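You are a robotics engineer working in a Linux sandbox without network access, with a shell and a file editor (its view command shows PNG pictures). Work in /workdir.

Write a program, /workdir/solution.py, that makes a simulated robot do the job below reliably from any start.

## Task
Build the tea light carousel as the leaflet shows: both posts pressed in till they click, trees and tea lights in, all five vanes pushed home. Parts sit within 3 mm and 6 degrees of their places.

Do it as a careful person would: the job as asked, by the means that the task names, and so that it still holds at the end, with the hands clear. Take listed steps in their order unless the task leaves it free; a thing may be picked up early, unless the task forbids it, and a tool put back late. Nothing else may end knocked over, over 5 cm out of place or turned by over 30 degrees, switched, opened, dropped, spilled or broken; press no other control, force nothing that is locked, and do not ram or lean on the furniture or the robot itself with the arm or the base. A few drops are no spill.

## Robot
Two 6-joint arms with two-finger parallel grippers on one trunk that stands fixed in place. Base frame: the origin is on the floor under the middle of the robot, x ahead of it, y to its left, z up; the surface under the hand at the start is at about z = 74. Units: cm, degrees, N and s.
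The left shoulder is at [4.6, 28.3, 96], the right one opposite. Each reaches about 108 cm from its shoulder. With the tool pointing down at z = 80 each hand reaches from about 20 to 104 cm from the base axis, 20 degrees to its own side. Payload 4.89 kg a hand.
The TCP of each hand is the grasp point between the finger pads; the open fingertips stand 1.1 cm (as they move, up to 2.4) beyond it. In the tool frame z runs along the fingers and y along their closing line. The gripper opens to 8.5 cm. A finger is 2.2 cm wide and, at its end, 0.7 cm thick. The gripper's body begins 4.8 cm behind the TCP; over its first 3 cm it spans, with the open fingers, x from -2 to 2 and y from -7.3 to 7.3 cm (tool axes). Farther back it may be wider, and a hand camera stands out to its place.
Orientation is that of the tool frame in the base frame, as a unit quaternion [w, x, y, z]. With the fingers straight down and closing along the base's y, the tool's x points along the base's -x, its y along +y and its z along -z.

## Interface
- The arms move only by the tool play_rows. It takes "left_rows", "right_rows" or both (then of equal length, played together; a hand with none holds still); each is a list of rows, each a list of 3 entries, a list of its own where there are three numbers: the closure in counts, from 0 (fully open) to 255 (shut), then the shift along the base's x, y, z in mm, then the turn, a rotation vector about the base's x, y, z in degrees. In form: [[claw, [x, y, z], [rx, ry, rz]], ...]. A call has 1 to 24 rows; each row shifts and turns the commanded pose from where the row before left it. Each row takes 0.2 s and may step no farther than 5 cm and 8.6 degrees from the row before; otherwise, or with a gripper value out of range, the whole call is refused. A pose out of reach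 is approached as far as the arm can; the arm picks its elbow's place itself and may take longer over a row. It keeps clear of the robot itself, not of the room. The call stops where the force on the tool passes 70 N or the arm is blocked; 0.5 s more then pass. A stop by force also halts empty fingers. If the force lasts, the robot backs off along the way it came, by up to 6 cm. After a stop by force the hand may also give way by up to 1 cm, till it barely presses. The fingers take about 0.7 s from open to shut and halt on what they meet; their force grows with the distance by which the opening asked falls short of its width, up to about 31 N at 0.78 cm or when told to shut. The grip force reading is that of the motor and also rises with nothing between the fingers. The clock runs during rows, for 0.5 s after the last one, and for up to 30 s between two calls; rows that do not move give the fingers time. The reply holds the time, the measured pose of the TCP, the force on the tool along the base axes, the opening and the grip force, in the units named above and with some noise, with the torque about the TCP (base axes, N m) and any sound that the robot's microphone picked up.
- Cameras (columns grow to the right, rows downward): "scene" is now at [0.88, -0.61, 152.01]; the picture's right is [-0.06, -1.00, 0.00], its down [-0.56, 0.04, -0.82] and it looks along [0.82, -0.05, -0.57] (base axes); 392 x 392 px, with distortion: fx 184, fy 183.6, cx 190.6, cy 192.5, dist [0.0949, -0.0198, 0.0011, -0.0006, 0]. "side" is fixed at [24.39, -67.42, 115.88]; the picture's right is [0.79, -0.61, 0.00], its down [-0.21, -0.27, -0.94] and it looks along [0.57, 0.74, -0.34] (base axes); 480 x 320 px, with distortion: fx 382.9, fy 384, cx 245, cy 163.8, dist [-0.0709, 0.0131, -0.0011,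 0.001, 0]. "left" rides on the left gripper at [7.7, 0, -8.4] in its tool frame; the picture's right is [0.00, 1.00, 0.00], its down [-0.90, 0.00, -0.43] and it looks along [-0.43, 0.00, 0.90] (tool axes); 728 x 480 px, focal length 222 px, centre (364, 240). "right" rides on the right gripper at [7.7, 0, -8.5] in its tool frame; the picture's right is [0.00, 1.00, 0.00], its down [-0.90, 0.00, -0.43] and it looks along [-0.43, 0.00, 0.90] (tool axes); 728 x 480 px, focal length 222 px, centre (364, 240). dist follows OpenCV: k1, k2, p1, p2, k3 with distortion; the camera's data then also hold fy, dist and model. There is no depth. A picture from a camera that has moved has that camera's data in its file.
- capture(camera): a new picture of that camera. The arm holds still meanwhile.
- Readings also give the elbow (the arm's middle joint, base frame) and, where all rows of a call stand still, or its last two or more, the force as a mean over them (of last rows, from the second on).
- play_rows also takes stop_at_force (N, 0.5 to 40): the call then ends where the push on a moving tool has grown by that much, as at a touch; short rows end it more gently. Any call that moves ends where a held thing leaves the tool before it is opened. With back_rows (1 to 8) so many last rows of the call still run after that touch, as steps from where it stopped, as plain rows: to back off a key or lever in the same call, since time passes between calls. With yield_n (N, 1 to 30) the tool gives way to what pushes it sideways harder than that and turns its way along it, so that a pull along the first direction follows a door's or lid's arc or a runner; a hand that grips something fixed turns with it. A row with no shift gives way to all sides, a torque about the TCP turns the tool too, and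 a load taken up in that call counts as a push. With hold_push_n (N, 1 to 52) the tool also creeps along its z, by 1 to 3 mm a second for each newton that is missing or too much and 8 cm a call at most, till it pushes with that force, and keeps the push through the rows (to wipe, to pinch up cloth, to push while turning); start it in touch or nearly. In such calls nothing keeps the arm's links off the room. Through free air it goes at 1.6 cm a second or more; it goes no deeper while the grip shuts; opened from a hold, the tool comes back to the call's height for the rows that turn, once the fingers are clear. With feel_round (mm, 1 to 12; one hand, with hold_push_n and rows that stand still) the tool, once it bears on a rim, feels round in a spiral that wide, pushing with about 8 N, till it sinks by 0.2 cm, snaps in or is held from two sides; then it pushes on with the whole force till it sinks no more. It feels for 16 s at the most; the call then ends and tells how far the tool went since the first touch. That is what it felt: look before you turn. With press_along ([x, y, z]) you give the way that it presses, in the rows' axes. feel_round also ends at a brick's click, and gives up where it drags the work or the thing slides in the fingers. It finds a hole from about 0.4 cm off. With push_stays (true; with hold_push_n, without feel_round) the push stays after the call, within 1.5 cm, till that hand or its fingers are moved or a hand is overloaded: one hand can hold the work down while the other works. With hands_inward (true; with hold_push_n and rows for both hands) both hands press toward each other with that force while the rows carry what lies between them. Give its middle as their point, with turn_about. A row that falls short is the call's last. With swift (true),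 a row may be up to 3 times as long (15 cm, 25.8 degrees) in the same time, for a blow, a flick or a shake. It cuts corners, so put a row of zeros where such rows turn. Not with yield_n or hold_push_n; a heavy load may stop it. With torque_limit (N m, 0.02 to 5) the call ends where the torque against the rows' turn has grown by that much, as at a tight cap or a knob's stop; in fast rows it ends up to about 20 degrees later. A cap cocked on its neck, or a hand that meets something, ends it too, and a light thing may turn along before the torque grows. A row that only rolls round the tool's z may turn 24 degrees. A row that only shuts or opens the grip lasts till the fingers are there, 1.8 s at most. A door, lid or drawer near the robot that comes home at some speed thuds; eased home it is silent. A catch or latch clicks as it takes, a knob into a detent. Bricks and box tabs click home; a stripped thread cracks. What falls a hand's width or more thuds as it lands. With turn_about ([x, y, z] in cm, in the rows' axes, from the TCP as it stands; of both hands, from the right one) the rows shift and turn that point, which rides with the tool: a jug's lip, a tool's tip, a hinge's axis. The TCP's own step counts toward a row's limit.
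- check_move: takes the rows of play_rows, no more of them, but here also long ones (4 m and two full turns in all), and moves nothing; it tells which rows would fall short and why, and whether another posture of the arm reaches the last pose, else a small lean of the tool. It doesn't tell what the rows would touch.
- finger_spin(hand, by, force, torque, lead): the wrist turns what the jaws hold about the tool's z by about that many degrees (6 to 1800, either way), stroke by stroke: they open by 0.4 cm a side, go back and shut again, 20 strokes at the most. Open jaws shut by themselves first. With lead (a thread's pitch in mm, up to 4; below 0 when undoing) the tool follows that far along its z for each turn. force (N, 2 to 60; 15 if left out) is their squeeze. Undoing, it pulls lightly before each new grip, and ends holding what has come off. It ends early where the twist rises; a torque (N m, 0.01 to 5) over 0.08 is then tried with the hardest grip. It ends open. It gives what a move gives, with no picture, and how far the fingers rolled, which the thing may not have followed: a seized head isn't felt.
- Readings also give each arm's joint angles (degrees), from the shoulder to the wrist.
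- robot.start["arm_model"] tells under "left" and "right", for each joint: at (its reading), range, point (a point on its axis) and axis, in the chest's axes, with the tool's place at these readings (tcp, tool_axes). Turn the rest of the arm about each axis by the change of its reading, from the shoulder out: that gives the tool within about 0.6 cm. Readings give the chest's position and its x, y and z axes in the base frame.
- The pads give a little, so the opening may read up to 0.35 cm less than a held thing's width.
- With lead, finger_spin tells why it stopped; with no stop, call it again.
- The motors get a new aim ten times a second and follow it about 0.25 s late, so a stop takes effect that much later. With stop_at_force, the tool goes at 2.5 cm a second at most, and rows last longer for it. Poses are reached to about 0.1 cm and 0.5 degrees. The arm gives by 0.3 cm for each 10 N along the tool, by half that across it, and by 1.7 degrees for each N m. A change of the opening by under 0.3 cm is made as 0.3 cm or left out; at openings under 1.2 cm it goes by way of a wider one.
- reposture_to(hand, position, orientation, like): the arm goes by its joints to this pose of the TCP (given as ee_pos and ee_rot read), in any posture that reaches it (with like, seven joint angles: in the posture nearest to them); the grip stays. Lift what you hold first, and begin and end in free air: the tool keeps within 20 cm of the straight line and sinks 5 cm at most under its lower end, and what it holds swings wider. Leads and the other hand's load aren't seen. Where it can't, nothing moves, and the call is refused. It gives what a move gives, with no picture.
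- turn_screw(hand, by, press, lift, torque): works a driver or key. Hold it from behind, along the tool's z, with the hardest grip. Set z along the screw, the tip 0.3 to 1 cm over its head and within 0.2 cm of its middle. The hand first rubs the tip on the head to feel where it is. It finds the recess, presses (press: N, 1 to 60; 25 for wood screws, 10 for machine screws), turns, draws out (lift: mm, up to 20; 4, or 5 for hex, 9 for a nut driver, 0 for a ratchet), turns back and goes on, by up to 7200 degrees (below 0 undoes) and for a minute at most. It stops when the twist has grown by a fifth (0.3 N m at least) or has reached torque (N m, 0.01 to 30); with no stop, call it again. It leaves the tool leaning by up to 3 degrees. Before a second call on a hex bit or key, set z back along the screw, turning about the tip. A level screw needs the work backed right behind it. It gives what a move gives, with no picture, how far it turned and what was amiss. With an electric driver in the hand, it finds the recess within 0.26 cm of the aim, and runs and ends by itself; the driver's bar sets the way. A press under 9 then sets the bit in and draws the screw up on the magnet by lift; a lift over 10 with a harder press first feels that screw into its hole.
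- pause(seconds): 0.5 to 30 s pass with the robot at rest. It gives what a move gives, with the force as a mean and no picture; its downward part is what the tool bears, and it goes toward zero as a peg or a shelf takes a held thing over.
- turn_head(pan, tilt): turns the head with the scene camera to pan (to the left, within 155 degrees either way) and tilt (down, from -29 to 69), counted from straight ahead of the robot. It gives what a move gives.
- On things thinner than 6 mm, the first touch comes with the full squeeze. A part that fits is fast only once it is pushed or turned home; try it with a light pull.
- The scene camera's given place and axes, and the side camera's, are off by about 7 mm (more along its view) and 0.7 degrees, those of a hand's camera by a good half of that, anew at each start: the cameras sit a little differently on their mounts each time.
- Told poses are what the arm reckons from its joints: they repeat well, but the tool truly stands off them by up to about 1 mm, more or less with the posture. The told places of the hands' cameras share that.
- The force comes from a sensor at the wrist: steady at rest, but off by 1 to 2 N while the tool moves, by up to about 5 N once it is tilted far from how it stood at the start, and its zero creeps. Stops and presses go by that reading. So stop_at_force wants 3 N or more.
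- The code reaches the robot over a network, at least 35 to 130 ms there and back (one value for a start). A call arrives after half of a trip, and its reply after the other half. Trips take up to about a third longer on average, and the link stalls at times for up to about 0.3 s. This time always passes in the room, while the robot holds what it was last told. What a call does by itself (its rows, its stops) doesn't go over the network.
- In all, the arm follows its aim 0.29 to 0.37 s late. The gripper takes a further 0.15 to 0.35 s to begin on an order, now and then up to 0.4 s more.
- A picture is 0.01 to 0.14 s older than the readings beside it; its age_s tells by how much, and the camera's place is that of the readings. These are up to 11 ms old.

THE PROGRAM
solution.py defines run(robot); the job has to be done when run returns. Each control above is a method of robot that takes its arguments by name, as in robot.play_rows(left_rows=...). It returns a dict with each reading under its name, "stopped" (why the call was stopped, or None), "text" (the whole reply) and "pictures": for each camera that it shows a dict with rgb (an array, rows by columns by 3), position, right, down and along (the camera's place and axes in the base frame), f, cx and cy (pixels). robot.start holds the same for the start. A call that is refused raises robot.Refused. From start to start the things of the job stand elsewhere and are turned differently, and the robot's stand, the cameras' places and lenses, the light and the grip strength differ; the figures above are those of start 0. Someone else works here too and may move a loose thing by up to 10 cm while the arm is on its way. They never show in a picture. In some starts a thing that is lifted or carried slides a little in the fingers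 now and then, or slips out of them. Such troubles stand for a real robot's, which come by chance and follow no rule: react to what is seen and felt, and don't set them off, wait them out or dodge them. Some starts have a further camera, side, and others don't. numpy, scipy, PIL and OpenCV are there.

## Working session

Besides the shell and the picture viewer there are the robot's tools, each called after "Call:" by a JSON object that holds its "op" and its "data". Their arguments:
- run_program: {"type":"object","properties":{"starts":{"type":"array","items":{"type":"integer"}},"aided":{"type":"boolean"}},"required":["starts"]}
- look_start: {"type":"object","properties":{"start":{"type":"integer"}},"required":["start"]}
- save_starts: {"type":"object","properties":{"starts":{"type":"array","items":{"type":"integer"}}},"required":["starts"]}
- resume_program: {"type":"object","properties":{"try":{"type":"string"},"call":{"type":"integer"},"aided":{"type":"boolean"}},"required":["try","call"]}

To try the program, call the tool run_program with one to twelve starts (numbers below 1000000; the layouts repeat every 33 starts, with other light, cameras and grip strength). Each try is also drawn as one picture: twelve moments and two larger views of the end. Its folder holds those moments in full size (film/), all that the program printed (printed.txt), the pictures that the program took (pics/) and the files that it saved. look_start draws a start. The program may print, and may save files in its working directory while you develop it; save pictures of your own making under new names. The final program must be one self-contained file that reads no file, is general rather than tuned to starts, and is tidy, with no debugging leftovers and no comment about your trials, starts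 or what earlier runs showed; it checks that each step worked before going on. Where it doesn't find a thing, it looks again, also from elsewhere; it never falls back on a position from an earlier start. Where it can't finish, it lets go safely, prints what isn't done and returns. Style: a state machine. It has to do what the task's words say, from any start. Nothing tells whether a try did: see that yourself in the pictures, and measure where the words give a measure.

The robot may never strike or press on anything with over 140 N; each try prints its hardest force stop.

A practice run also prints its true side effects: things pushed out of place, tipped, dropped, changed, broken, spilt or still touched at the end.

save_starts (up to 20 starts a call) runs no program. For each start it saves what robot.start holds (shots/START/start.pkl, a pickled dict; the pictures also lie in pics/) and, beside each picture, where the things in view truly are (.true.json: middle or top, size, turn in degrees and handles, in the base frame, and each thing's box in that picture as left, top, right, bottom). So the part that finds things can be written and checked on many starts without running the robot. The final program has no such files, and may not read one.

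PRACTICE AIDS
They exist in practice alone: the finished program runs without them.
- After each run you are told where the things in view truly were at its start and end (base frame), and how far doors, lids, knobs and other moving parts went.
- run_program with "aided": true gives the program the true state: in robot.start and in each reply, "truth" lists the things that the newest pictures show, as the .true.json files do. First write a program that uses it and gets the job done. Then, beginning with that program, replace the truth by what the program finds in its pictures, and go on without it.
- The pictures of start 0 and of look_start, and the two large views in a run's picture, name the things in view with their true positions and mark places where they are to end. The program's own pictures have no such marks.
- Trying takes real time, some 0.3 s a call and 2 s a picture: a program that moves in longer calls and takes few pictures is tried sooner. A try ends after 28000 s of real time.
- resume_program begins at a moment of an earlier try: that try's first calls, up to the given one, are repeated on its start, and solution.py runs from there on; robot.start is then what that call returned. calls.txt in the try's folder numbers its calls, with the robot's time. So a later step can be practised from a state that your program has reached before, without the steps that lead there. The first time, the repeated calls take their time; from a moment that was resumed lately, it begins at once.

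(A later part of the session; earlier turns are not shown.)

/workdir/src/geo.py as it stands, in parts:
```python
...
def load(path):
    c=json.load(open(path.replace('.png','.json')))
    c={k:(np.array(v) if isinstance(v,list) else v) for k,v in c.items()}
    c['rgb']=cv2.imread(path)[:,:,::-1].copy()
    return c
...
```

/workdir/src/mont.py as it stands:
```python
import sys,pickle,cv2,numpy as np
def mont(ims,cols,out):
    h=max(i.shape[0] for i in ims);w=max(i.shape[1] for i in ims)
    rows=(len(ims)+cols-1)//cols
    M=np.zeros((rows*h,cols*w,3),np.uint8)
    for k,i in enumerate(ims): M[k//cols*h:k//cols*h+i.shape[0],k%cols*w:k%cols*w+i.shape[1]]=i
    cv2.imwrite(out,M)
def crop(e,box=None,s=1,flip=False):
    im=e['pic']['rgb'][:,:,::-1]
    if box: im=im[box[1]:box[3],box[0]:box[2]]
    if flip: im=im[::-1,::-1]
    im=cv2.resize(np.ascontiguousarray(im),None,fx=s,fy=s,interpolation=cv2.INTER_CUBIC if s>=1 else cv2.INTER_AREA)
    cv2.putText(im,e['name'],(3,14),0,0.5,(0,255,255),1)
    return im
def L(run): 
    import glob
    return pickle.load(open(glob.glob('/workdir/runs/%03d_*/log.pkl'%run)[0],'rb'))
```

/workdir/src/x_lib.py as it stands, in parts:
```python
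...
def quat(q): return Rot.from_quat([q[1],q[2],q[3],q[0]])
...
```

```bash
cd /workdir; cat > src/a_head.py <<'EOF'
import cv2
import numpy as np
from scipy import ndimage
from scipy.spatial.transform import Rotation

UP = np.array([0.0, 0.0, 1.0])
HANDS = ("left", "right")


# --------------------------------------------------------------------------- geometry

def unit(v):
    v = np.asarray(v, float)
    return v / np.maximum(np.linalg.norm(v, axis=-1, keepdims=True), 1e-12)


def turn(rotvec_deg):
    """Rotation matrix of a rotation vector in degrees."""
    return cv2.Rodrigues(np.radians(np.asarray(rotvec_deg, float)))[0]


def turn_of(R):
    """Rotation vector, in degrees, of a rotation matrix."""
    return np.degrees(Rotation.from_matrix(R).as_rotvec())


def frame(R=None, p=(0.0, 0.0, 0.0)):
    T = np.eye(4)
    if R is not None:
        T[:3, :3] = R
    T[:3, 3] = p
    return T


def inverse(T):
    return frame(T[:3, :3].T, -T[:3, :3].T @ T[:3, 3])


def carry(T, points):
    return np.asarray(points, float) @ T[:3, :3].T + T[:3, 3]


def shifted(T, by):
    return frame(T[:3, :3], T[:3, 3] + np.asarray(by, float))


def yawed(deg, p=(0.0, 0.0, 0.0)):
    return frame(turn([0, 0, deg]), p)


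def angle_between(a, b):
    return float(np.degrees(np.arccos(np.clip(unit(a) @ unit(b), -1, 1))))


def heading(v):
    return float(np.degrees(np.arctan2(v[1], v[0])))


def wrap(deg, period=360.0):
    return (deg + period / 2) % period - period / 2


def swing(a, b):
    """The shortest rotation that takes direction a to direction b."""
    axis = np.cross(unit(a), unit(b))
    if np.linalg.norm(axis) < 1e-9:
        axis = np.cross(a, [0.3, 0.5, 0.8])
    return turn(unit(axis) * angle_between(a, b))


def tool_turn(yaw, pitch, roll=0.0):
    """Fingers down, leant forward by pitch toward yaw; at roll 0 the camera is underneath."""
    return turn([0, 0, yaw]) @ turn([0, -pitch, 0]) @ np.diag([-1.0, 1.0, -1.0]) @ turn([0, 0, roll])


# --------------------------------------------------------------------------- kinematics

class Kinematics:
    """Closed-form model of one arm in the posture family in which it starts.

    A posture is (swivel, shoulder, forearm, wrist pitch, wrist yaw, roll) in degrees.
    """

    def __init__(self, start, hand):
        model = start["arm_model"][hand]
        chest = frame(np.array(start["chest axes"]).T, start["chest position"])
        real = [i for i, axis in enumerate(model["axis"]) if np.any(axis)]
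        points = carry(chest, np.array(model["point"])[real])
        axes = unit(np.array(model["axis"])[real] @ chest[:3, :3].T)
        tcp = carry(chest, model["tcp"])
        across = unit(axes[1] * [1, 1, 0])
        flat = points - np.outer(points @ across, across)
        wrist = points[4] + axes[4] * ((points[5] - points[4]) @ axes[4])
        self.shoulder = np.array([points[0, 0], points[0, 1], points[1, 2]])
        self.upper = np.linalg.norm(flat[2] - flat[1])
        self.fore = np.linalg.norm(flat[3] - flat[2])
        self.link = np.linalg.norm(wrist - across * (wrist @ across) - flat[3])
        self.offset = (wrist - self.shoulder) @ across
        self.tool = np.linalg.norm(tcp - wrist)

    def solve(self, T):
        """Postures for tool poses T (..., 4, 4), and by how many cm each lies within reach."""
        z, x = T[..., :3, 2], T[..., :3, 0]
        wrist = T[..., :3, 3] - self.tool * z - self.shoulder
        rho = np.maximum(np.hypot(wrist[..., 0], wrist[..., 1]), 15.0)
        swivel = np.arctan2(wrist[..., 1], wrist[..., 0]) - np.arcsin(self.offset / rho)
        out = np.stack([np.cos(swivel), np.sin(swivel), 0 * swivel], -1)
        across = np.cross(UP, out)
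        link = unit(np.cross(z, across))
        end = wrist - self.link * link
        r, h = np.sum(end * out, -1), end[..., 2]
        span = np.hypot(r, h)
        a, b = self.upper, self.fore
        rise = np.arctan2(h, r)
        upper = rise + np.arccos(np.clip((a * a + span ** 2 - b * b) / (2 * a * span), -1, 1))
        fore = rise - np.arccos(np.clip((b * b + span ** 2 - a * a) / (2 * b * span), -1, 1))
        pitch = np.arctan2(link[..., 2], np.sum(link * out, -1))
        lean = np.arcsin(np.clip(np.sum(z * across, -1), -1, 1))
        roll = np.arctan2(np.sum(np.cross(-link, x) * z, -1), np.sum(-link * x, -1))
        q = np.degrees(np.stack([swivel, upper, fore, pitch, lean, roll], -1))
        bend = q[..., 3] - q[..., 2]
        limits = np.minimum.reduce([171 - np.abs(q[..., 5]), 64 - np.abs(q[..., 4]), 150 - bend, bend + 45])
        return q, np.minimum.reduce([a + b - 0.1 - span, span - 32, limits / 4])

    def place(self, q):
        """Tool poses and the points (elbow, forearm end, wrist elbow, wrist) of postures q (..., 6)."""
        swivel, upper, fore, pitch, lean, roll = np.moveaxis(np.radians(q), -1, 0)[..., None]
        out = np.concatenate([np.cos(swivel), np.sin(swivel), 0 * swivel], -1)
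        across = np.cross(UP, out)
        elbow = self.shoulder + self.upper * (np.cos(upper) * out + np.sin(upper) * UP)
        end = elbow + self.fore * (np.cos(fore) * out + np.sin(fore) * UP)
        link = np.cos(pitch) * out + np.sin(pitch) * UP
        corner = end + self.offset * across
        wrist = corner + self.link * link
        z = np.cos(lean) * np.cross(across, link) + np.sin(lean) * across
        x = -np.cos(roll) * link - np.sin(roll) * np.cross(z, link)
        T = np.zeros(np.shape(q)[:-1] + (4, 4))
        T[..., :3, :] = np.stack([x, np.cross(z, x), z, wrist + self.tool * z], -1)
        T[..., 3, 3] = 1
        return T, np.stack([elbow, end, corner, wrist], -2)

EOF
cat > src/t_ik2.py <<'EOF'
import sys,pickle
sys.path.insert(0,'src')
from a_head import *
from mont import L
from x_lib import quat
st=pickle.load(open('shots/0/start.pkl','rb'))
for e in L(5)[5:]:
    h=e['hand'];k=Kinematics(st,h); r=e['read']
    T=frame(quat(r[h+'_ee_rot']).as_matrix(),r[h+'_ee_pos'])
    q,m=k.solve(T); T2,pts=k.place(q)
    print(e['name'],np.round(q,1),np.round(m,2),r[h+'_joint angles'],np.abs(T2-T).max().round(3),pts[0].round(1),r[h+'_elbow'])
print(vars(k))
EOF
python3 src/t_ik2.py
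```

```text
claw255 [  0.7  77.6 -11.5  -0.1   0.    0.7] 14.09 [0.7, 12.3, 0.0, 89.2, 101.4, 90.0, 0.7] 0.0 [ 15.1 -41.9 137.5] [15.01, -41.2, 137.5]
hub0 [ 13.   38.  -53.4  44.6  -9.    9. ] 13.0 [12.9, 52.1, 0.0, 91.5, 188.2, 98.9, 9.0] 0.0 [ 38.6 -34.5 122.1] [38.52, -33.8, 122.08]
hub1 [ 18.5  36.2 -47.2  33.1 -32.2  39.1] 7.95 [18.5, 53.8, 0.0, 83.4, 170.4, 122.2, 39.0] 0.0 [ 38.5 -31.1 121.1] [38.32, -30.42, 121.11]
vane0 [  0.7  41.2 -63.6  50.1  -0.8   0.4] 9.09 [0.7, 48.7, 0.0, 104.8, 203.6, 90.7, 0.3] 0.0 [ 37.9 -41.6 124. ] [37.92, -40.9, 124.01]
vane1 [-16.2  44.4 -49.6   4.8  49.9 -83.6] 3.53 [-16.2, 45.6, 0.0, 94.1, 144.4, 40.1, -83.8] 0.0 [ 35.1 -50.5 125.8] [35.3, -49.81, 125.71]
light [ 11.4  44.1 -70.7  49.5  -8.6   7.1] 7.45 [11.4, 45.9, 0.0, 114.8, 210.1, 98.7, 7.2] 0.0 [ 35.9 -36.  125.6] [35.8, -35.3, 125.61]
base0 [ 22.1  29.1 -32.8  33.3 -12.5  18.5] 11.51 [22.1, 60.9, 0.0, 62.0, 156.1, 102.5, 18.4] 0.0 [ 40.4 -28.  116.7] [40.11, -27.39, 116.68]
base1 [18.8 10.8 10.8  3.4 -0.9 18.7] -0.11 [18.8, 78.6, 0.0, 1.1, 83.2, 90.9, 18.6] 0.008 [ 45.5 -28.6 104. ] [45.21, -27.89, 104.42]
turn0 [ -3.   44.9 -67.6  50.    2.1  -1.9] 8.1 [3.0, 45.1, 0.0, 112.5, 207.6, 92.2, 1.9] 0.0 [ 36.   40.4 126. ] [36.0, 39.69, 126.01]
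turn1 [  9.7  47.1 -64.3  34.4 -38.9  42.3] 6.26 [-9.7, 42.8, 0.0, 111.4, 188.6, 51.1, -42.3] 0.0 [ 34.5  46.9 127.2] [34.61, 46.2, 127.2]
tree0 [-14.9  38.5 -47.5  39.4  23.8 -26.3] 10.04 [14.9, 51.5, 0.0, 86.0, 176.9, 113.9, 26.2] 0.0 [ 38.1  33.5 122.5] [37.99, 32.8, 122.5]
posts [ -2.4  44.4 -51.1  55.2   1.9  -1.3] 10.94 [2.4, 45.6, 0.0, 95.5, 196.3, 91.9, 1.3] 0.0 [ 36.3  40.7 125.7] [36.31, 40.01, 125.71]
{'shoulder': array([ 5.9984, 41.9988, 96.    ]), 'upper': np.float64(42.49591837582299), 'fore': np.float64(39.20382929022885), 'link': np.float64(10.003815006306413), 'offset': np.float64(-13.403079174794945), 'tool': np.float64(24.20847792774511)}
```

```bash
cd /workdir; cat > src/x_lib2.py <<'EOF'
import pickle
def quat_matrix(q): return Rotation.from_quat([q[1],q[2],q[3],q[0]]).as_matrix()
def short(r,h):
    return '%s t%.1f p%s f%s tq%s w%.2f g%.1f stop=%s'%(h[0],r['time'],r[h+'_ee_pos'],r[h+'_force'],r[h+'_torque'],r[h+'_width'],r[h+'_grip_force'],r['stopped'])
STD=('time','left_','right_','chest','head','left joints','right joints')
def extra(r): return ' | '.join(l for l in r['text'].split('\n') if not l.startswith(STD))
CAM=np.array([7.7,0,-8.4])
class A:
    def __init__(s,robot,claw=None,start=None):
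        s.r=robot; s.last=robot.start; s.claw=claw or {'left':0,'right':0}; s.log=[]; s.v=False
        s.k={h:Kinematics(start or robot.start,h) for h in HANDS}
        if 'left_ee_pos' not in s.last: s.last=robot.pause(seconds=0.5)
    def pose(s,h): return frame(quat_matrix(s.last[h+'_ee_rot']),s.last[h+'_ee_pos'])
    def rows(s,h,rows,**k):
        for i in range(0,len(rows),24):
            s.last=s.r.play_rows(**{h+'_rows':rows[i:i+24]},**k)
            if s.v or extra(s.last) or s.last['stopped']: print('   ',short(s.last,h),extra(s.last))
            if s.last['stopped']: break
        return s.last
    def torows(s,h,Ts,step=4.5):
        rows=[];T0=s.pose(h)
        for T in Ts:
            d=T[:3,3]-T0[:3,3]; w=turn_of(T[:3,:3]@T0[:3,:3].T)
            n=int(max(1,np.ceil(np.linalg.norm(d)/step),np.ceil(np.linalg.norm(w)/8.4)))
            rows+=[[s.claw[h],list(d*10/n),list(w/n)]]*n; T0=T
        return rows
    def line(s,h,T,step=4.5,**k): return s.rows(h,s.torows(h,[T],step),**k)
    def jpath(s,h,T0,T1):
        q0,_=s.k[h].solve(T0); q1,m=s.k[h].solve(T1)
        if m<0: print('UNREACHABLE',m,T1[:3,3],q1)
        n=int(max(1,np.ceil(np.linalg.norm(T1[:3,3]-T0[:3,3])/4),np.ceil(np.abs(q1-q0)[3:].sum()/8)))
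        return list(s.k[h].place(q0+(q1-q0)*np.linspace(0,1,n+1)[1:,None])[0])
    def go(s,h,T,over=None,still=1):
        T0=s.pose(h); P=[]
        if over:
            a=shifted(T0,[0,0,max(0,over-T0[2,3])]); b=shifted(T,[0,0,max(0,over-T[2,3])])
            P=[a]+s.jpath(h,a,b)+[T]
        else: P=s.jpath(h,T0,T)
        return s.rows(h,s.torows(h,P)+[[s.claw[h],[0,0,0],[0,0,0]]]*still)
    def rel(s,h,d,**k): return s.line(h,shifted(s.pose(h),d),**k)
    def grip(s,h,c,n=2):
        s.claw[h]=c; return s.rows(h,[[c,[0,0,0],[0,0,0]]]*n)
    def snap(s,h,name):
        r=s.r.capture(camera=h); p=r['pictures'][h]
        s.log.append(dict(name=name,hand=h,pic=p,read={k:v for k,v in s.last.items() if k not in('pictures',)},truth=r.get('truth')))
        return p
    def save(s): pickle.dump(s.log,open('log.pkl','wb'))
    def lookpose(s,target,R,dist,up=14,side=0):
        a=np.radians(25.5-up); d=R@unit([-np.sin(a),np.tan(np.radians(side)),np.cos(a)])
        return frame(R,np.array(target)-dist*d-R@CAM)
EOF
cat > src/x3.py <<'EOF'
def run(robot):
    a=A(robot)
    h='right'
    a.v=True
    for d in (0,0,0.2,0.2,0.2,0.5,0.5,-0.5,-0.5,1,-1,0,0):
        a.rows(h,[[0,[d,d,d],[0,0,0]]])
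    a.last=robot.pause(seconds=1); print(short(a.last,h))
    for d in (0.2,0.2,-0.2,-0.2):
        a.rows(h,[[0,[0,0,0],[d,0,d]]]); print(a.last['right_ee_rot'],a.snap(h,'small')['along'])
    a.v=False; a.log=[]
    C=np.array([83.9,0,77])
    for h,sg in (('right',1),('left',-1)):
        for i,(yaw,pitch,roll,dist,up) in enumerate([(0,10,0,20,20),(20,30,0,18,14),(20,45,0,16,14),(-20,35,0,17,18),(50,35,0,17,18),(25,25,70,19,18),(25,35,150,19,14),(25,50,150,16,14),(25,35,150,24,20),(25,25,0,24,20),(25,25,-70,19,18),(25,35,-150,19,14),(25,45,-150,15,14),(25,25,0,24,30)]):
            T=a.lookpose(C,tool_turn(sg*yaw,pitch,sg*roll),dist,up)
            print(h,i,T[:3,3].round(1),a.k[h].solve(T))
            if a.k[h].solve(T)[1]<0: continue
            if T[2,3]<83: continue
            a.go(h,T,over=92 if h=='left' else 88); a.snap(h,'cal%s%d'%(h[0],i))
        a.go(h,frame(tool_turn(0,0),[62,-28*sg,102]),over=96)
    a.go('left',frame(tool_turn(0,0),[66,14,100]))
    for i,roll in enumerate((0,90,-90)):
        a.go('left',frame(tool_turn(0,0,roll),[66,14,100]))
        T=a.lookpose([66,14,108],tool_turn(55,75,150),26,up=12)
        print(a.k['right'].solve(T))
        a.go('right',T); a.snap('right','grip%d'%i)
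        if i==0:
            for c in (128,255): a.grip('left',c); a.snap('right','gripc%d'%c)
            a.grip('left',0)
    a.save()
EOF
cat src/a_head.py src/x_lib2.py src/x3.py > solution.py; python3 - <<'EOF'
import sys,pickle; sys.path.insert(0,'.')
from solution import *
st=pickle.load(open('shots/0/start.pkl','rb'))
class R: start=st
a=A(R)
T=a.lookpose([66,14,108],tool_turn(55,75,150),26,up=12);print(T,a.k['right'].solve(T),a.k['right'].place(a.k['right'].solve(T)[0])[1])
C=np.array([83.9,0,77])
for h,sg in (('right',1),):
  for i,(yaw,pitch,roll,dist,up) in enumerate([(0,10,0,20,20),(20,30,0,18,14),(20,45,0,16,14),(-20,35,0,17,18),(50,35,0,17,18),(25,25,70,19,18),(25,35,150,19,14),(25,50,150,16,14),(25,35,150,24,20),(25,25,0,24,20),(25,25,-70,19,18),(25,35,-150,19,14),(25,45,-150,15,14),(25,25,0,24,30)]):
            T=a.lookpose(C,tool_turn(sg*yaw,pitch,sg*roll),dist,up)
            q,m=a.k[h].solve(T)
            print(h,i,T[:3,3].round(1),q.round(),m.round(1))
EOF
```

```text
[[ -0.28101238   0.78363273   0.55403229  57.10520686]
 [  0.47039613  -0.39072569   0.79124012  -0.12435682]
 [  0.8365163    0.48296291  -0.25881905 111.00541087]
 [  0.           0.           0.           1.        ]] (array([ 13.3472848 ,  73.5048873 , -47.46413599,  70.27162548,
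        39.93870851, 137.03545562]), np.float64(6.015322872154332)) [[ 17.7217342  -39.21571762 136.74707919]
 [ 43.50517824 -33.09829784 107.86456871]
 [ 40.41108205 -20.05743111 107.86456871]
 [ 43.69318065 -19.27871532 117.27090813]]
right 0 [87.6  0.  89.3] [20. 26. -5.  9. -3. 19.] 2.9
right 1 [82.9 -0.4 87.1] [ 20.  41. -32.  30.   0.  -0.] 15.6
right 2 [82.1 -0.7 85.3] [ 20.  39. -44.  45.   0.  -0.] 15.3
right 3 [83.6  0.1 87.1] [ 26.  35. -27.  26. -25.  41.] 9.9
right 4 [83.7 -0.3 87.1] [ 14.  40. -33.  30.  20. -31.] 11.1
right 5 [83.4 -5.6 87.2] [ 15.  43. -30.  25.   4.  61.] 14.9
right 6 [76.9 -5.4 83.4] [ 16.  46. -47.  35.   5. 143.] 7.1
right 7 [77.5 -5.5 78.7] [ 15.  36. -60.  50.   8. 144.] 6.8
right 8 [73.5 -7.8 87. ] [ 15.  53. -47.  35.   6. 142.] 7.4
right 9 [82.4 -0.7 93.3] [ 19.  45. -22.  25.   3.  -6.] 13.5
right 10 [79.3  3.3 87.2] [ 22.  42. -30.  25.   1. -72.] 15.2
right 11 [75.2 -1.9 83.4] [  19.   45.  -47.   35.    3. -155.] 4.1
right 12 [76.3 -1.  78.6] [  20.   37.  -56.   45.    4. -154.] 4.3
right 13 [85.8  0.9 95.1] [ 19.  40. -16.  25.   3.  -5.] 9.4
```

Call:
{"op": "run_program", "data": {"starts": [0], "aided": true}}

```text
start 0: the program ran to its end; ended at 147 s after 89 calls; force stops 0; side effects: none; picture: runs/006_start0/film.png
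truly, at the start (base frame, cm): carousel turntable middle [73.7, 25.9, 76.5], turned 100.0 degrees; wooden tree middle [78.0, 34.0, 77.5], turned 178.0 degrees; beeswax tea light middle [68.4, -19.0, 75.7], turned -90.0 degrees; wooden tree middle [82.0, 16.9, 77.5], turned 5.0 degrees; beeswax tea light middle [75.2, -38.1, 75.4], turned 61.0 degrees; carousel bridge middle [64.9, -6.7, 75.4], turned -107.0 degrees; carousel spindle middle [90.4, 26.0, 82.4], turned -90.0 degrees; carousel hub middle [79.6, -14.5, 75.9], turned -176.0 degrees; carousel vane middle [89.7, -17.5, 75.7], turned 0.0 degrees; carousel vane middle [89.7, -24.5, 75.7], turned 0.0 degrees; carousel vane middle [89.7, -31.5, 75.7], turned 0.0 degrees; carousel vane middle [78.7, -24.5, 75.7], turned 0.0 degrees; carousel vane middle [78.7, -31.5, 75.7], turned 0.0 degrees; carousel post middle [90.4, 33.0, 81.7], turned -90.0 degrees; carousel post middle [90.4, 19.0, 81.7], turned -90.0 degrees; carousel project board middle [80.4, 0.0, 75.1], turned -90.0 degrees
truly, at the end (base frame, cm): carousel turntable middle [73.7, 25.9, 76.5], turned 100.0 degrees; wooden tree middle [78.0, 34.0, 77.5], turned 178.0 degrees; beeswax tea light middle [68.4, -19.0, 75.7], turned -90.0 degrees; wooden tree middle [82.0, 16.9, 77.5], turned 5.0 degrees; beeswax tea light middle [75.2, -38.1, 75.4], turned 61.0 degrees; carousel bridge middle [64.9, -6.7, 75.4], turned -107.0 degrees; carousel spindle middle [90.4, 26.0, 82.4], turned -90.0 degrees; carousel hub middle [79.6, -14.5, 75.9], turned -176.0 degrees; carousel vane middle [89.7, -17.5, 75.7], turned 0.0 degrees; carousel vane middle [89.7, -24.5, 75.7], turned 0.0 degrees; carousel vane middle [89.7, -31.5, 75.7], turned 0.0 degrees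; carousel vane middle [78.7, -24.5, 75.7], turned 0.0 degrees; carousel vane middle [78.7, -31.5, 75.7], turned 0.0 degrees; carousel post middle [90.4, 33.0, 81.7], turned -90.0 degrees; carousel post middle [90.4, 19.0, 81.7], turned -90.0 degrees; carousel project board middle [80.4, 0.0, 75.1], turned -90.0 degrees
 -19.45460284]), np.float64(2.889354592576197))
left 1 [82.9  0.4 87.1] (array([-19.55226772,  40.55254662, -31.71384772,  29.99924249,
        -0.22386443,   0.3877495 ]), np.float64(15.586531119107335))
left 2 [82.1  0.7 85.3] (array([-19.51355638,  38.7985608 , -44.02773185,  44.99896751,
        -0.34396551,   0.34397171]), np.float64(15.24332515997764))
left 3 [83.6 -0.1 87.1] (array([-26.32255114,  35.16483326, -27.21631427,  25.80663626,
        24.50879114, -40.62528299]), np.float64(9.872802214848312))
left 4 [83.7  0.3 87.1] (array([-14.0996507 ,  39.8669497 , -32.86753718,  29.56168015,
       -19.65356867,  30.66687263]), np.float64(11.086607832641917))
left 5 [83.4  5.6 87.2] (array([-14.93041975,  42.71119295, -30.41074769,  24.66102524,
        -4.23757739, -60.85712757]), np.float64(14.940605653456702))
left 6 [76.9  5.4 83.4] (array([ -16.03646533,   45.63141994,  -47.29975895,   34.66991982,
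         -5.12716636, -142.63779694]), np.float64(7.090550765168132))
left 7 [77.5  5.5 78.7] (array([ -15.14913633,   35.6358902 ,  -60.51997679,   49.5804213 ,
         -7.53074091, -143.63120962]), np.float64(6.842197595616206))
left 8 [73.5  7.8 87. ] (array([ -14.73827655,   53.09835041,  -47.32269164,   34.56712171,
         -5.86470178, -141.56452227]), np.float64(7.358869432658743))
left 9 [82.4  0.7 93.3] (array([-18.77468011,  44.84755102, -22.36262393,  24.87045391,
        -2.6266804 ,   5.64601697]), np.float64(13.529916942172648))
left 10 [79.3 -3.3 87.2] (array([-22.43837345,  41.81729937, -29.66723635,  24.97806649,
        -1.0822939 ,  72.32189832]), np.float64(15.260038878143632))
left 11 [75.2  1.9 83.4] (array([-19.47440198,  45.29821919, -46.99043332,  34.87471794,
        -3.16605325, 154.53092135]), np.float64(4.1172696620029186))
left 12 [76.3  1.  78.6] (array([-19.66627503,  36.52281693, -56.42072408,  44.87569016,
        -3.76878532, 153.7769651 ]), np.float64(4.305758726085536))
left 13 [85.8 -0.9 95.1] (array([-19.07070994,  40.19837627, -15.65047538,  24.88248219,
        -2.50215131,   5.37718455]), np.float64(9.396161710830057))
(array([ 13.3472848 ,  73.5048873 , -47.46413599,  70.27162548,
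        39.93870851, 137.03545562]), np.float64(6.015322872154332))
(array([ 13.3472848 ,  73.5048873 , -47.46413599,  70.27162548,
        39.93870851, 137.03545562]), np.float64(6.015322872154332))
(array([ 13.3472848 ,  73.5048873 , -47.46413599,  70.27162548,
        39.93870851, 137.03545562]), np.float64(6.015322872154332))
```

```bash
cd /workdir; head -22 runs/006_start0/printed.txt | cut -c1-110; grep -c stop= runs/006_start0/printed.txt;  python3 - <<'EOF'
import sys; sys.path.insert(0,'src')
from mont import *
l=L(6); d={e['name']:e for e in l}; print(list(d))
mont([crop(d[n],(164,0,564,320),1.3,False) for n in ['grip0','gripc128','gripc255','grip1','grip2']]+[crop(d['calr6'],(164,0,564,320),1.3)],3,'v/a.png')
EOF
```

```text
    r t1.5 p[63.28, -27.85, 105.49] f[0.0, -0.1, 0.1] tq[0.01, 0.0, 0.0] w8.51 g0.1 stop=None 
    r t2.5 p[63.28, -27.85, 105.49] f[0.0, -0.1, 0.1] tq[0.02, 0.0, 0.0] w8.51 g0.1 stop=None 
    r t3.4 p[63.28, -27.85, 105.49] f[0.1, -0.1, -0.1] tq[0.02, 0.02, 0.0] w8.51 g0.0 stop=None 
    r t4.3 p[63.28, -27.85, 105.49] f[0.1, 0.0, 0.1] tq[-0.01, 0.02, 0.0] w8.51 g0.0 stop=None 
    r t5.2 p[63.36, -27.78, 105.61] f[0.0, 0.0, 0.1] tq[-0.01, 0.01, 0.0] w8.51 g0.1 stop=None 
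    r t6.1 p[63.35, -27.78, 105.61] f[0.0, -0.2, 0.2] tq[0.02, 0.01, 0.0] w8.51 g0.1 stop=None 
    r t7.0 p[63.36, -27.66, 105.72] f[0.1, -0.2, 0.1] tq[0.01, 0.02, -0.01] w8.51 g0.0 stop=None 
    r t8.0 p[63.38, -27.77, 105.59] f[0.1, -0.1, 0.3] tq[0.02, 0.02, -0.01] w8.51 g0.0 stop=None 
    r t8.9 p[63.37, -27.77, 105.59] f[0.0, 0.0, 0.3] tq[0.0, 0.0, -0.01] w8.51 g0.1 stop=None 
    r t9.8 p[63.37, -27.67, 105.71] f[-0.2, -0.1, -0.1] tq[0.02, -0.03, 0.0] w8.51 g0.1 stop=None 
    r t10.7 p[63.38, -27.77, 105.61] f[0.0, -0.1, -0.1] tq[0.0, 0.0, 0.0] w8.51 g0.1 stop=None 
    r t11.7 p[63.38, -27.76, 105.62] f[0.0, 0.0, -0.1] tq[-0.01, -0.01, 0.0] w8.51 g0.0 stop=None 
    r t12.6 p[63.38, -27.76, 105.62] f[0.1, -0.2, 0.1] tq[0.02, 0.0, 0.0] w8.51 g0.1 stop=None 
r t14.2 p[63.38, -27.76, 105.62] f[0.0, -0.1, 0.1] tq[0.01, 0.0, 0.0] w8.51 g0.1 stop=None
    r t15.1 p[63.38, -27.76, 105.62] f[0.0, -0.2, 0.0] tq[0.02, 0.0, 0.0] w8.51 g0.1 stop=None 
[-0.001, 0.0, 1.0, 0.0] [ 4.312e-01  9.000e-04 -9.023e-01]
    r t16.1 p[63.38, -27.77, 105.62] f[0.0, -0.3, -0.2] tq[0.04, 0.01, -0.01] w8.51 g0.1 stop=None 
[0.0, -0.005, 1.0, 0.004] [ 0.4318  0.0127 -0.9019]
    r t17.2 p[63.39, -27.77, 105.62] f[-0.3, -0.5, -0.2] tq[0.06, -0.03, -0.01] w8.51 g0.0 stop=None 
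[-0.001, 0.0, 1.0, 0.001] [ 0.4317  0.0012 -0.902 ]
    r t18.2 p[63.37, -27.76, 105.48] f[0.1, 0.1, -0.2] tq[-0.02, 0.02, 0.01] w8.51 g0.0 stop=None 
[-0.001, -0.001, 1.0, 0.001] [ 0.4314  0.0035 -0.9022]
18
['calr0', 'calr1', 'calr2', 'calr3', 'calr4', 'calr5', 'calr6', 'calr8', 'calr9', 'calr10', 'calr11', 'calr13', 'call0', 'call1', 'call2', 'call3', 'call4', 'call5', 'call6', 'call8', 'call9', 'call10', 'call11', 'call13', 'grip0', 'gripc128', 'gripc255', 'grip1', 'grip2']
```

View /workdir/v/a.png

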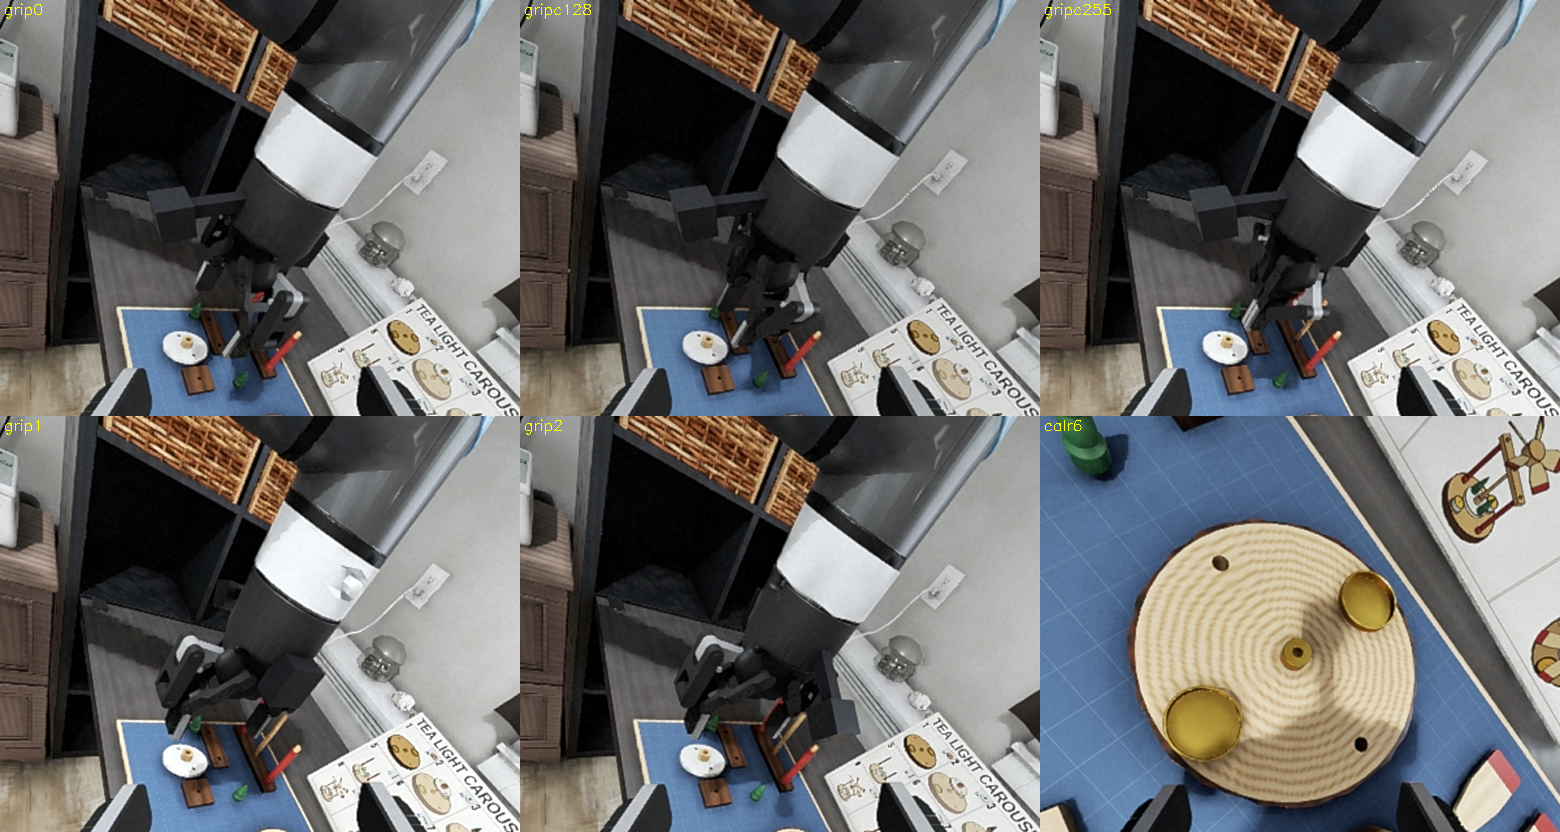

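```bash
cd /workdir; cat > src/b_shapes.py <<'EOF'

# --------------------------------------------------------------------------- shapes

OUTLINE, CREASE, HOLE, PAINT = range(4)


class Shape:
    """A rigid thing: solids, which hide what lies behind them, and edges, which a camera can find.

    Each edge sample holds its point, tangent, the normals of its two faces, the way out of the
    material, and its kind.
    """

    def __init__(self, spacing=0.18):
        self.spacing = spacing
        self.edges = np.zeros((0, 16))
        self.cones = []
        self.lathes = []
        self.prisms = []
        self.reach = 0.0

    def add(self, points, tangents, normal_a, normal_b, outward, kind):
        columns = np.broadcast_arrays(points, unit(tangents), normal_a, normal_b, unit(outward))
        self.edges = np.vstack([self.edges, np.hstack(columns + (np.full((len(points), 1), kind),))])
        self.reach = max(self.reach, 2 * np.linalg.norm(points, axis=1).max())

    def ring(self, centre, radius, normal_a, normal_b, kind):
        """A level circle; the normals are given as (radial, up)."""
        phi = np.linspace(0, 2 * np.pi, max(24, int(2 * np.pi * radius / self.spacing)), endpoint=False)
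        out = np.stack([np.cos(phi), np.sin(phi), 0 * phi], 1)
        a, b = (n[0] * out + n[1] * UP for n in (normal_a, normal_b))
        self.add(np.asarray(centre) + radius * out, np.cross(UP, out), a, b, -out if kind == HOLE else a + b, kind)
        return self

    def hole(self, centre, radius, facing=1):
        return self.ring(centre, radius, (0, facing), (0, facing), HOLE)

    def line(self, a, b, normal_a, normal_b, outward, kind):
        a, b = np.asarray(a, float), np.asarray(b, float)
        count = max(1, int(round(np.linalg.norm(b - a) / self.spacing)))
        self.add(a + np.outer((np.arange(count) + 0.5) / count, b - a), b - a, normal_a, normal_b, outward, kind)
        return self

    def lathe(self, profile, at=(0.0, 0.0), creases=(), plain=()):
        """A turned solid with the given (radius, height) profile, listed from the bottom up."""
        profile = np.array([(0, profile[0][1])] + list(profile) + [(0, profile[-1][1])], float)
        steps = np.diff(profile, axis=0)
        normals = unit(np.stack([steps[:, 1], -steps[:, 0]], 1))
        for i, (radius, z) in enumerate(profile[1:-1]):
            convex = steps[i, 0] * steps[i + 1, 1] - steps[i, 1] * steps[i + 1, 0] > 0
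            if radius > 0.1 and i not in plain and (convex or i in creases):
                self.ring((*at, z), radius, normals[i], normals[i + 1], CREASE if i in creases else OUTLINE)
        for a, b, normal in zip(profile[:-1], profile[1:], normals):
            if b[1] - a[1] > 0.15:
                count = max(1, int(round(np.linalg.norm(b - a) / self.spacing)))
                for s in (np.arange(count) + 0.5) / count:
                    self.cones.append((*at, *(a + s * (b - a)), *normal))
        self.lathes.append((np.array(at), profile[1:-1, 1] + 1e-6 * np.arange(len(profile) - 2), profile[1:-1, 0]))
        self.reach = max(self.reach, 2 * (np.linalg.norm(profile, axis=1).max() + np.linalg.norm(at)))
        return self

    def prism(self, corners, bottom, top, top_kind=OUTLINE):
        """An upright solid over a polygon that is listed counter-clockwise."""
        corners = np.array(corners, float)
        for a, b in zip(corners, np.roll(corners, -1, 0)):
            side = unit([b[1] - a[1], a[0] - b[0], 0])
            self.line((*a, top), (*b, top), side, UP, side + UP, top_kind)
            self.line((*a, bottom), (*b, bottom), side, -UP, side - UP, OUTLINE)
        self.prisms.append((corners, bottom, top))
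        return self

    def contains(self, points, skin=0.03):
        x, y, z = np.moveaxis(points, -1, 0)
        inside = np.zeros(x.shape, bool)
        for at, heights, radii in self.lathes:
            level = (z > heights[0] + skin) & (z < heights[-1] - skin)
            inside[level] |= np.hypot(x[level] - at[0], y[level] - at[1]) < np.interp(z[level], heights, radii) - skin
        for corners, bottom, top in self.prisms:
            level = (z > bottom + skin) & (z < top - skin)
            u, v = x[level], y[level]
            odd = np.zeros(u.shape, bool)
            for a, b in zip(corners, np.roll(corners, -1, 0)):
                if a[1] != b[1]:
                    odd ^= ((a[1] > v) != (b[1] > v)) & (u < a[0] + (v - a[1]) * (b[0] - a[0]) / (b[1] - a[1]))
            inside[level] |= odd
        return inside

    def seen_from(self, eye):
        """Points, tangents, outward directions and kinds of the edges in sight of eye."""
        e = self.edges
        sight = unit(eye - e[:, :3])
        a, b, kind = np.sum(e[:, 6:9] * sight, 1), np.sum(e[:, 9:12] * sight, 1), e[:, 15]
        contour = (a > 0) != (b > 0)
        keep = np.where(kind >= HOLE, a > 0.25, contour | ((kind == CREASE) & (np.minimum(a, b) > 0)))
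        found = [np.column_stack([e[:, :6], e[:, 12:15], np.where(contour & (kind == CREASE), OUTLINE, kind)])[keep]]
        if self.cones:
            x, y, radius, z, n_out, n_up = np.array(self.cones).T
            cosine = (radius - n_up * (eye[2] - z) / n_out) / np.maximum(np.hypot(eye[0] - x, eye[1] - y), 1e-6)
            for sign in (-1, 1):
                phi = np.arctan2(eye[1] - y, eye[0] - x) + sign * np.arccos(np.clip(cosine, -1, 1))
                c, s = np.cos(phi), np.sin(phi)
                found.append(np.column_stack([x + radius * c, y + radius * s, z, -n_up * c, -n_up * s, n_out,
                                              n_out * c, n_out * s, n_up, 0 * z + OUTLINE])[np.abs(cosine) < 0.95])
        found = np.vstack(found)
        steps = 0.12 * 1.12 ** np.arange(44)
        rays = found[:, None, :3] + steps[steps < self.reach, None] * unit(eye - found[:, :3])[:, None]
        found = found[~self.contains(rays).any(1)]
        return found[:, :3], found[:, 3:6], found[:, 6:9], found[:, 9].astype(int)

EOF
cat > src/c_view.py <<'EOF'

# --------------------------------------------------------------------------- pictures and fitting

class View:
    """One picture of a hand camera, with the pose that the arm tells and the camera's true mount."""

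    def __init__(self, picture, eye, width):
        self.eye = eye
        self.width = width
        self.raw = picture["rgb"]
        self.f, self.centre = picture["f"], np.array([picture["cx"], picture["cy"]]) - 0.5
        axes = np.array([picture["right"], picture["down"], picture["along"]]).T
        self.told = frame(Rotation.from_matrix(axes).as_matrix(), picture["position"])
        self.rgb = self.raw.astype(np.float32)
        self.open = self.past_fingers()

    @property
    def pose(self):
        return self.told @ self.eye.mount

    def past_fingers(self):
        return np.ones(self.raw.shape[:2], np.uint8)

    def project(self, points):
        local = carry(inverse(self.pose), points)
        return self.centre + self.f * local[..., :2] / np.maximum(local[..., 2:], 1e-3)

    def rays(self, pixels):
        flat = (np.asarray(pixels, float) - self.centre) / self.f
        return unit(np.concatenate([flat, np.ones_like(flat[..., :1])], -1) @ self.pose[:3, :3].T)

    def at_height(self, pixels, z):
        rays, origin = self.rays(pixels), self.pose[:3, 3]
        return origin + rays * ((z - origin[2]) / np.minimum(rays[..., 2:], -1e-3))

    def shows(self, pixels, border=3):
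        rows, columns = self.open.shape
        u, v = np.moveaxis(np.round(pixels).astype(int), -1, 0)
        inside = (u >= border) & (u < columns - border) & (v >= border) & (v < rows - border)
        return inside & (self.open[np.clip(v, 0, rows - 1), np.clip(u, 0, columns - 1)] > 0)

    def colours(self, pixels):
        pixels = pixels.astype(np.float32)
        return cv2.remap(self.rgb, pixels[..., 0], pixels[..., 1], cv2.INTER_CUBIC, borderMode=cv2.BORDER_REPLICATE)


class Eye:
    """What is known about one hand's camera."""

    def __init__(self):
        self.mount = np.eye(4)


class Match:
    """The picture's edges that lie across the edges of a posed shape."""

    def __init__(self, shape, pose, view, span):
        self.view = view
        points, tangents, outward, kinds = shape.seen_from(carry(inverse(pose), view.pose[:3, 3]))
        world = carry(pose, points)
        pixels = view.project(world)
        along = view.project(carry(pose, points + 0.01 * tangents)) - pixels
        keep = view.shows(pixels) & (np.linalg.norm(along, axis=1) > 0.02)
        self.points, self.kinds, pixels, along = points[keep], kinds[keep], pixels[keep], unit(along[keep])
        self.count = len(pixels)
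        if not self.count:
            return
        across = along[:, ::-1] * [1, -1]
        out = view.project(carry(pose, self.points + 0.01 * outward[keep])) - pixels
        self.across = across * np.where(np.sum(across * out, 1) < 0, -1, 1)[:, None]
        self.pixels = pixels
        offsets = np.arange(-round(2 * span) - 5, round(2 * span) + 6) * 0.5
        line = pixels[:, None] + offsets[None, :, None] * self.across[:, None]
        profile = np.maximum(sum(view.colours(line + s * along[:, None]) for s in (-0.8, 0.0, 0.8)) / 3, 0)
        slope = np.linalg.norm(ndimage.gaussian_filter1d(profile, 1.0, axis=1, order=1), axis=2)
        before, here, after = slope[:, 4:-6], slope[:, 5:-5], slope[:, 6:-4]
        peak = (here > before) & (here >= after)
        self.offsets = offsets[5:-5] + 0.25 * (before - after) / np.minimum(before - 2 * here + after, -1e-6) * peak
        inner, outer = (profile[:, :-10] + profile[:, 2:-8]) / 2, (profile[:, 8:-2] + profile[:, 10:]) / 2
        light_in, light_out = inner.sum(2) + 40, outer.sum(2) + 40
        tint = np.linalg.norm((inner + 13) / light_in[..., None] - (outer + 13) / light_out[..., None], axis=2)
        step = np.log(light_out / light_in)
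        kind = self.kinds[:, None]
        strength = np.where(kind == HOLE, 1.6 * np.maximum(-step, 0) + 2 * tint * (step < 0),
                            6 * tint + np.where(kind == CREASE, 1.2, 0.5) * np.abs(step))
        sharp = np.clip(here / (0.1 * np.linalg.norm(outer - inner, axis=2) + 1), 0, 1) ** 2
        self.strength = peak * sharp * np.tanh(strength) ** 2 * view.shows(line[:, 5:-5], 1)

    def residuals(self, pose, sigma):
        """For each sample: how far its likeliest edge lies, the weight of that, and the sample in camera axes."""
        world = carry(pose, self.points)
        gaps = self.offsets - np.sum((self.view.project(world) - self.pixels) * self.across, 1)[:, None]
        likely = self.strength * np.exp(-0.5 * (gaps / sigma) ** 2)
        best = likely.argmax(1)[:, None]
        weight = np.take_along_axis(likely, best, 1)[:, 0]
        local = carry(inverse(self.view.pose), world)
        slope = np.column_stack([self.across, -np.sum(self.across * local[:, :2], 1) / local[:, 2]])
        return np.take_along_axis(gaps, best, 1)[:, 0], weight / (weight + 0.08), local, slope * self.view.f / local[:, 2:]

EOF
cat > src/dev.py <<'EOF'
import sys,pickle,glob,time
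from scipy.optimize import least_squares
sys.path.insert(0,'/workdir/src')
from mont import L,mont
def build(*names):
    return ''.join(open('/workdir/src/%s.py'%n).read() for n in names)
exec(build('a_head','b_shapes','c_view'))
def overlay(view,items,scale=4,size=None,centre=None,name=''):
    """items: (shape,pose)"""
    P=[];K=[]
    for sh,T in items:
        p,_,_,k=sh.seen_from(carry(inverse(T),view.pose[:3,3])); P.append(view.project(carry(T,p)));K.append(k)
    P=np.vstack(P);K=np.hstack(K)
    ok=(P[:,0]>0)&(P[:,0]<728)&(P[:,1]>0)&(P[:,1]<480)
    if not ok.any(): ok[:]=True
    lo,hi=P[ok].min(0)-10,P[ok].max(0)+10
    c=(lo+hi)/2 if centre is None else np.array(centre)
    if size is None: size=(int((hi-lo)[0]*scale),int((hi-lo)[1]*scale))
    elif scale is None: scale=min(size[0]/(hi-lo)[0],size[1]/(hi-lo)[1])
    M=np.array([[scale,0,size[0]/2-scale*c[0]],[0,scale,size[1]/2-scale*c[1]]])
    im=cv2.warpAffine(np.ascontiguousarray(view.raw[:,:,::-1]),M,size,flags=cv2.INTER_CUBIC)
    vis=view.shows(P)
    for p,k,o in zip(P@M[:,:2].T+M[:,2],K,vis):
        if np.abs(p).max()<1e4: cv2.circle(im,(int(p[0]*16),int(p[1]*16)),14,[(255,0,255),(0,255,0),(0,255,255),(255,255,0)][k] if o else (128,128,128),-1,cv2.LINE_AA,4)
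    cv2.putText(im,name,(3,14),0,0.5,(0,255,255),1)
    return im
def nudge(T,x): return frame(turn(x[3:6])@T[:3,:3],T[:3,3]+x[:3])
def shapefit(make,x0,views,sigmas=(4,3,2,1.5,1,0.7,0.7),prior=None,setup=None,verbose=True):
    """make(x)->list of (shape,pose); generic numeric fit by closest-edge distance"""
    x=np.array(x0,float); prior=np.ones(len(x)) if prior is None else np.array(prior,float)
    for sg in sigmas:
        if setup: setup(x)
        items=make(x); tg=[]
        for vi,v in enumerate(views):
            for ii,(sh,T) in enumerate(items):
                m=Match(sh,T,v,2.5*sg)
                if m.count:
                    g,w,_,_=m.residuals(T,sg); tg.append((vi,ii,m.points,m.pixels+g[:,None]*m.across,m.across,np.sqrt(w)))
        def res(x):
            if setup: setup(x)
            items=make(x); out=[]
            for vi,ii,pts,px,n,w in tg:
                sh,T=items[ii]; v=views[vi]
                p,t,_,_=sh.seen_from_all(carry(inverse(T),v.pose[:3,3]))
                from scipy.spatial import cKDTree
                j=cKDTree(p).query(pts)[1]
                q=p[j]+t[j]*np.sum((pts-p[j])*t[j],1)[:,None]*0
                a=v.project(carry(T,q)); b=unit(v.project(carry(T,q+0.01*t[j]))-a); nn=b[:,::-1]*[1,-1]; nn*=np.sign(np.sum(nn*n,1))[:,None]
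                out.append(w*np.sum((px-a)*nn,1))
            return np.hstack(out+[(x-x0)/prior*0.5])
        r=res(x); J=np.stack([(res(x+1e-4*e)-r)/1e-4 for e in np.eye(len(x))],1)
        bad=np.abs(J).max(1)>500; J[bad]=0
        x=x-np.linalg.lstsq(J,r,rcond=None)[0]
        if verbose: print(sg,'rms %.3f'%np.sqrt(np.sum(r**2)/sum((t[5]**2).sum() for t in tg)),'inl %.2f'%np.mean(np.hstack([t[5]**2 for t in tg])))
    if setup: setup(x)
    return x
def _all(self,eye):
    c=self.contains; self.contains=lambda p:np.zeros(p.shape[:-1],bool); r=self.reach; self.reach=0.13
    o=self.seen_from(eye); del self.contains; self.reach=r; return o
Shape.seen_from_all=_all
EOF
cat > src/t_cal.py <<'EOF'
exec(open('/workdir/src/dev.py').read())
l=L(6)
eyes={h:Eye() for h in HANDS}
def base(g):
    zt,py,pr,zb,br,hr,cx,cr,cz=g
    s=Shape(0.12)
    for y in(-py,py): s.hole((0,y,zt),pr)
    s.lathe([(br,zt),(br,zb)],creases=(1,)); s.hole((0,0,zb),hr)
    for x in(-cx,cx): s.lathe([(cr,zt),(cr,cz)],at=(x,0))
    return s
g0=[1.8,7.25,.42,3.0,.85,.3,6.7,2.15,2.3]
ims=[]
for h in HANDS:
    vs=[View(e['pic'],eyes[h],8.5) for e in l if e['name'].startswith('cal'+h[0])]
    def setup(x): eyes[h].mount=frame(turn(x[3:6]),x[:3])
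    def make(x): return [(base(x[12:]),nudge(frame(None,[83.9,0,74.9]),x[6:12]))]
    x0=np.r_[np.zeros(12),g0]
    pr=np.r_[[.5]*3,[.5]*3,[.3]*3,[.1,.1,.5],[.3,.3,.1,.001,.1,.1,.3,.1,.1]]
    x=shapefit(make,x0,vs,sigmas=(6,5,4,3,2,1.5,1,1,0.7),prior=pr,setup=setup)
    print(h,x[:6].round(3),x[6:12].round(3),x[12:].round(3))
    ims+=[overlay(vs[i],make(x),None,(520,520)) for i in (1,6,10)]
mont(ims,3,'v/a.png')
EOF
time python3 src/t_cal.py
```

```text
6 rms 3.394 inl 0.84
5 rms 2.754 inl 0.87
4 rms 2.831 inl 0.86
3 rms 2.793 inl 0.86
2 rms 2.602 inl 0.85
1.5 rms 1.805 inl 0.85
1 rms 1.361 inl 0.84
1 rms 1.179 inl 0.84
0.7 rms 1.139 inl 0.82
left [-0.106  0.144 -0.94  -0.131 -0.302 -0.295] [ 0.021  0.021  0.1    0.008 -0.109 -0.048] [1.878 7.194 0.482 2.877 0.887 0.295 6.934 2.087 2.302]
6 rms 3.427 inl 0.86
5 rms 2.388 inl 0.89
4 rms 2.199 inl 0.89
3 rms 2.204 inl 0.88
2 rms 1.943 inl 0.88
1.5 rms 1.501 inl 0.87
1 rms 1.351 inl 0.86
1 rms 1.282 inl 0.86
0.7 rms 1.236 inl 0.84
right [ 0.234 -0.172  0.219  0.002  0.192  0.348] [-0.048  0.107 -0.028  0.046 -0.213  0.32 ] [1.886 7.178 0.491 2.859 0.887 0.304 6.88  2.087 2.287]
real	0m9.635s
user	0m9.253s
sys	0m0.473s
```

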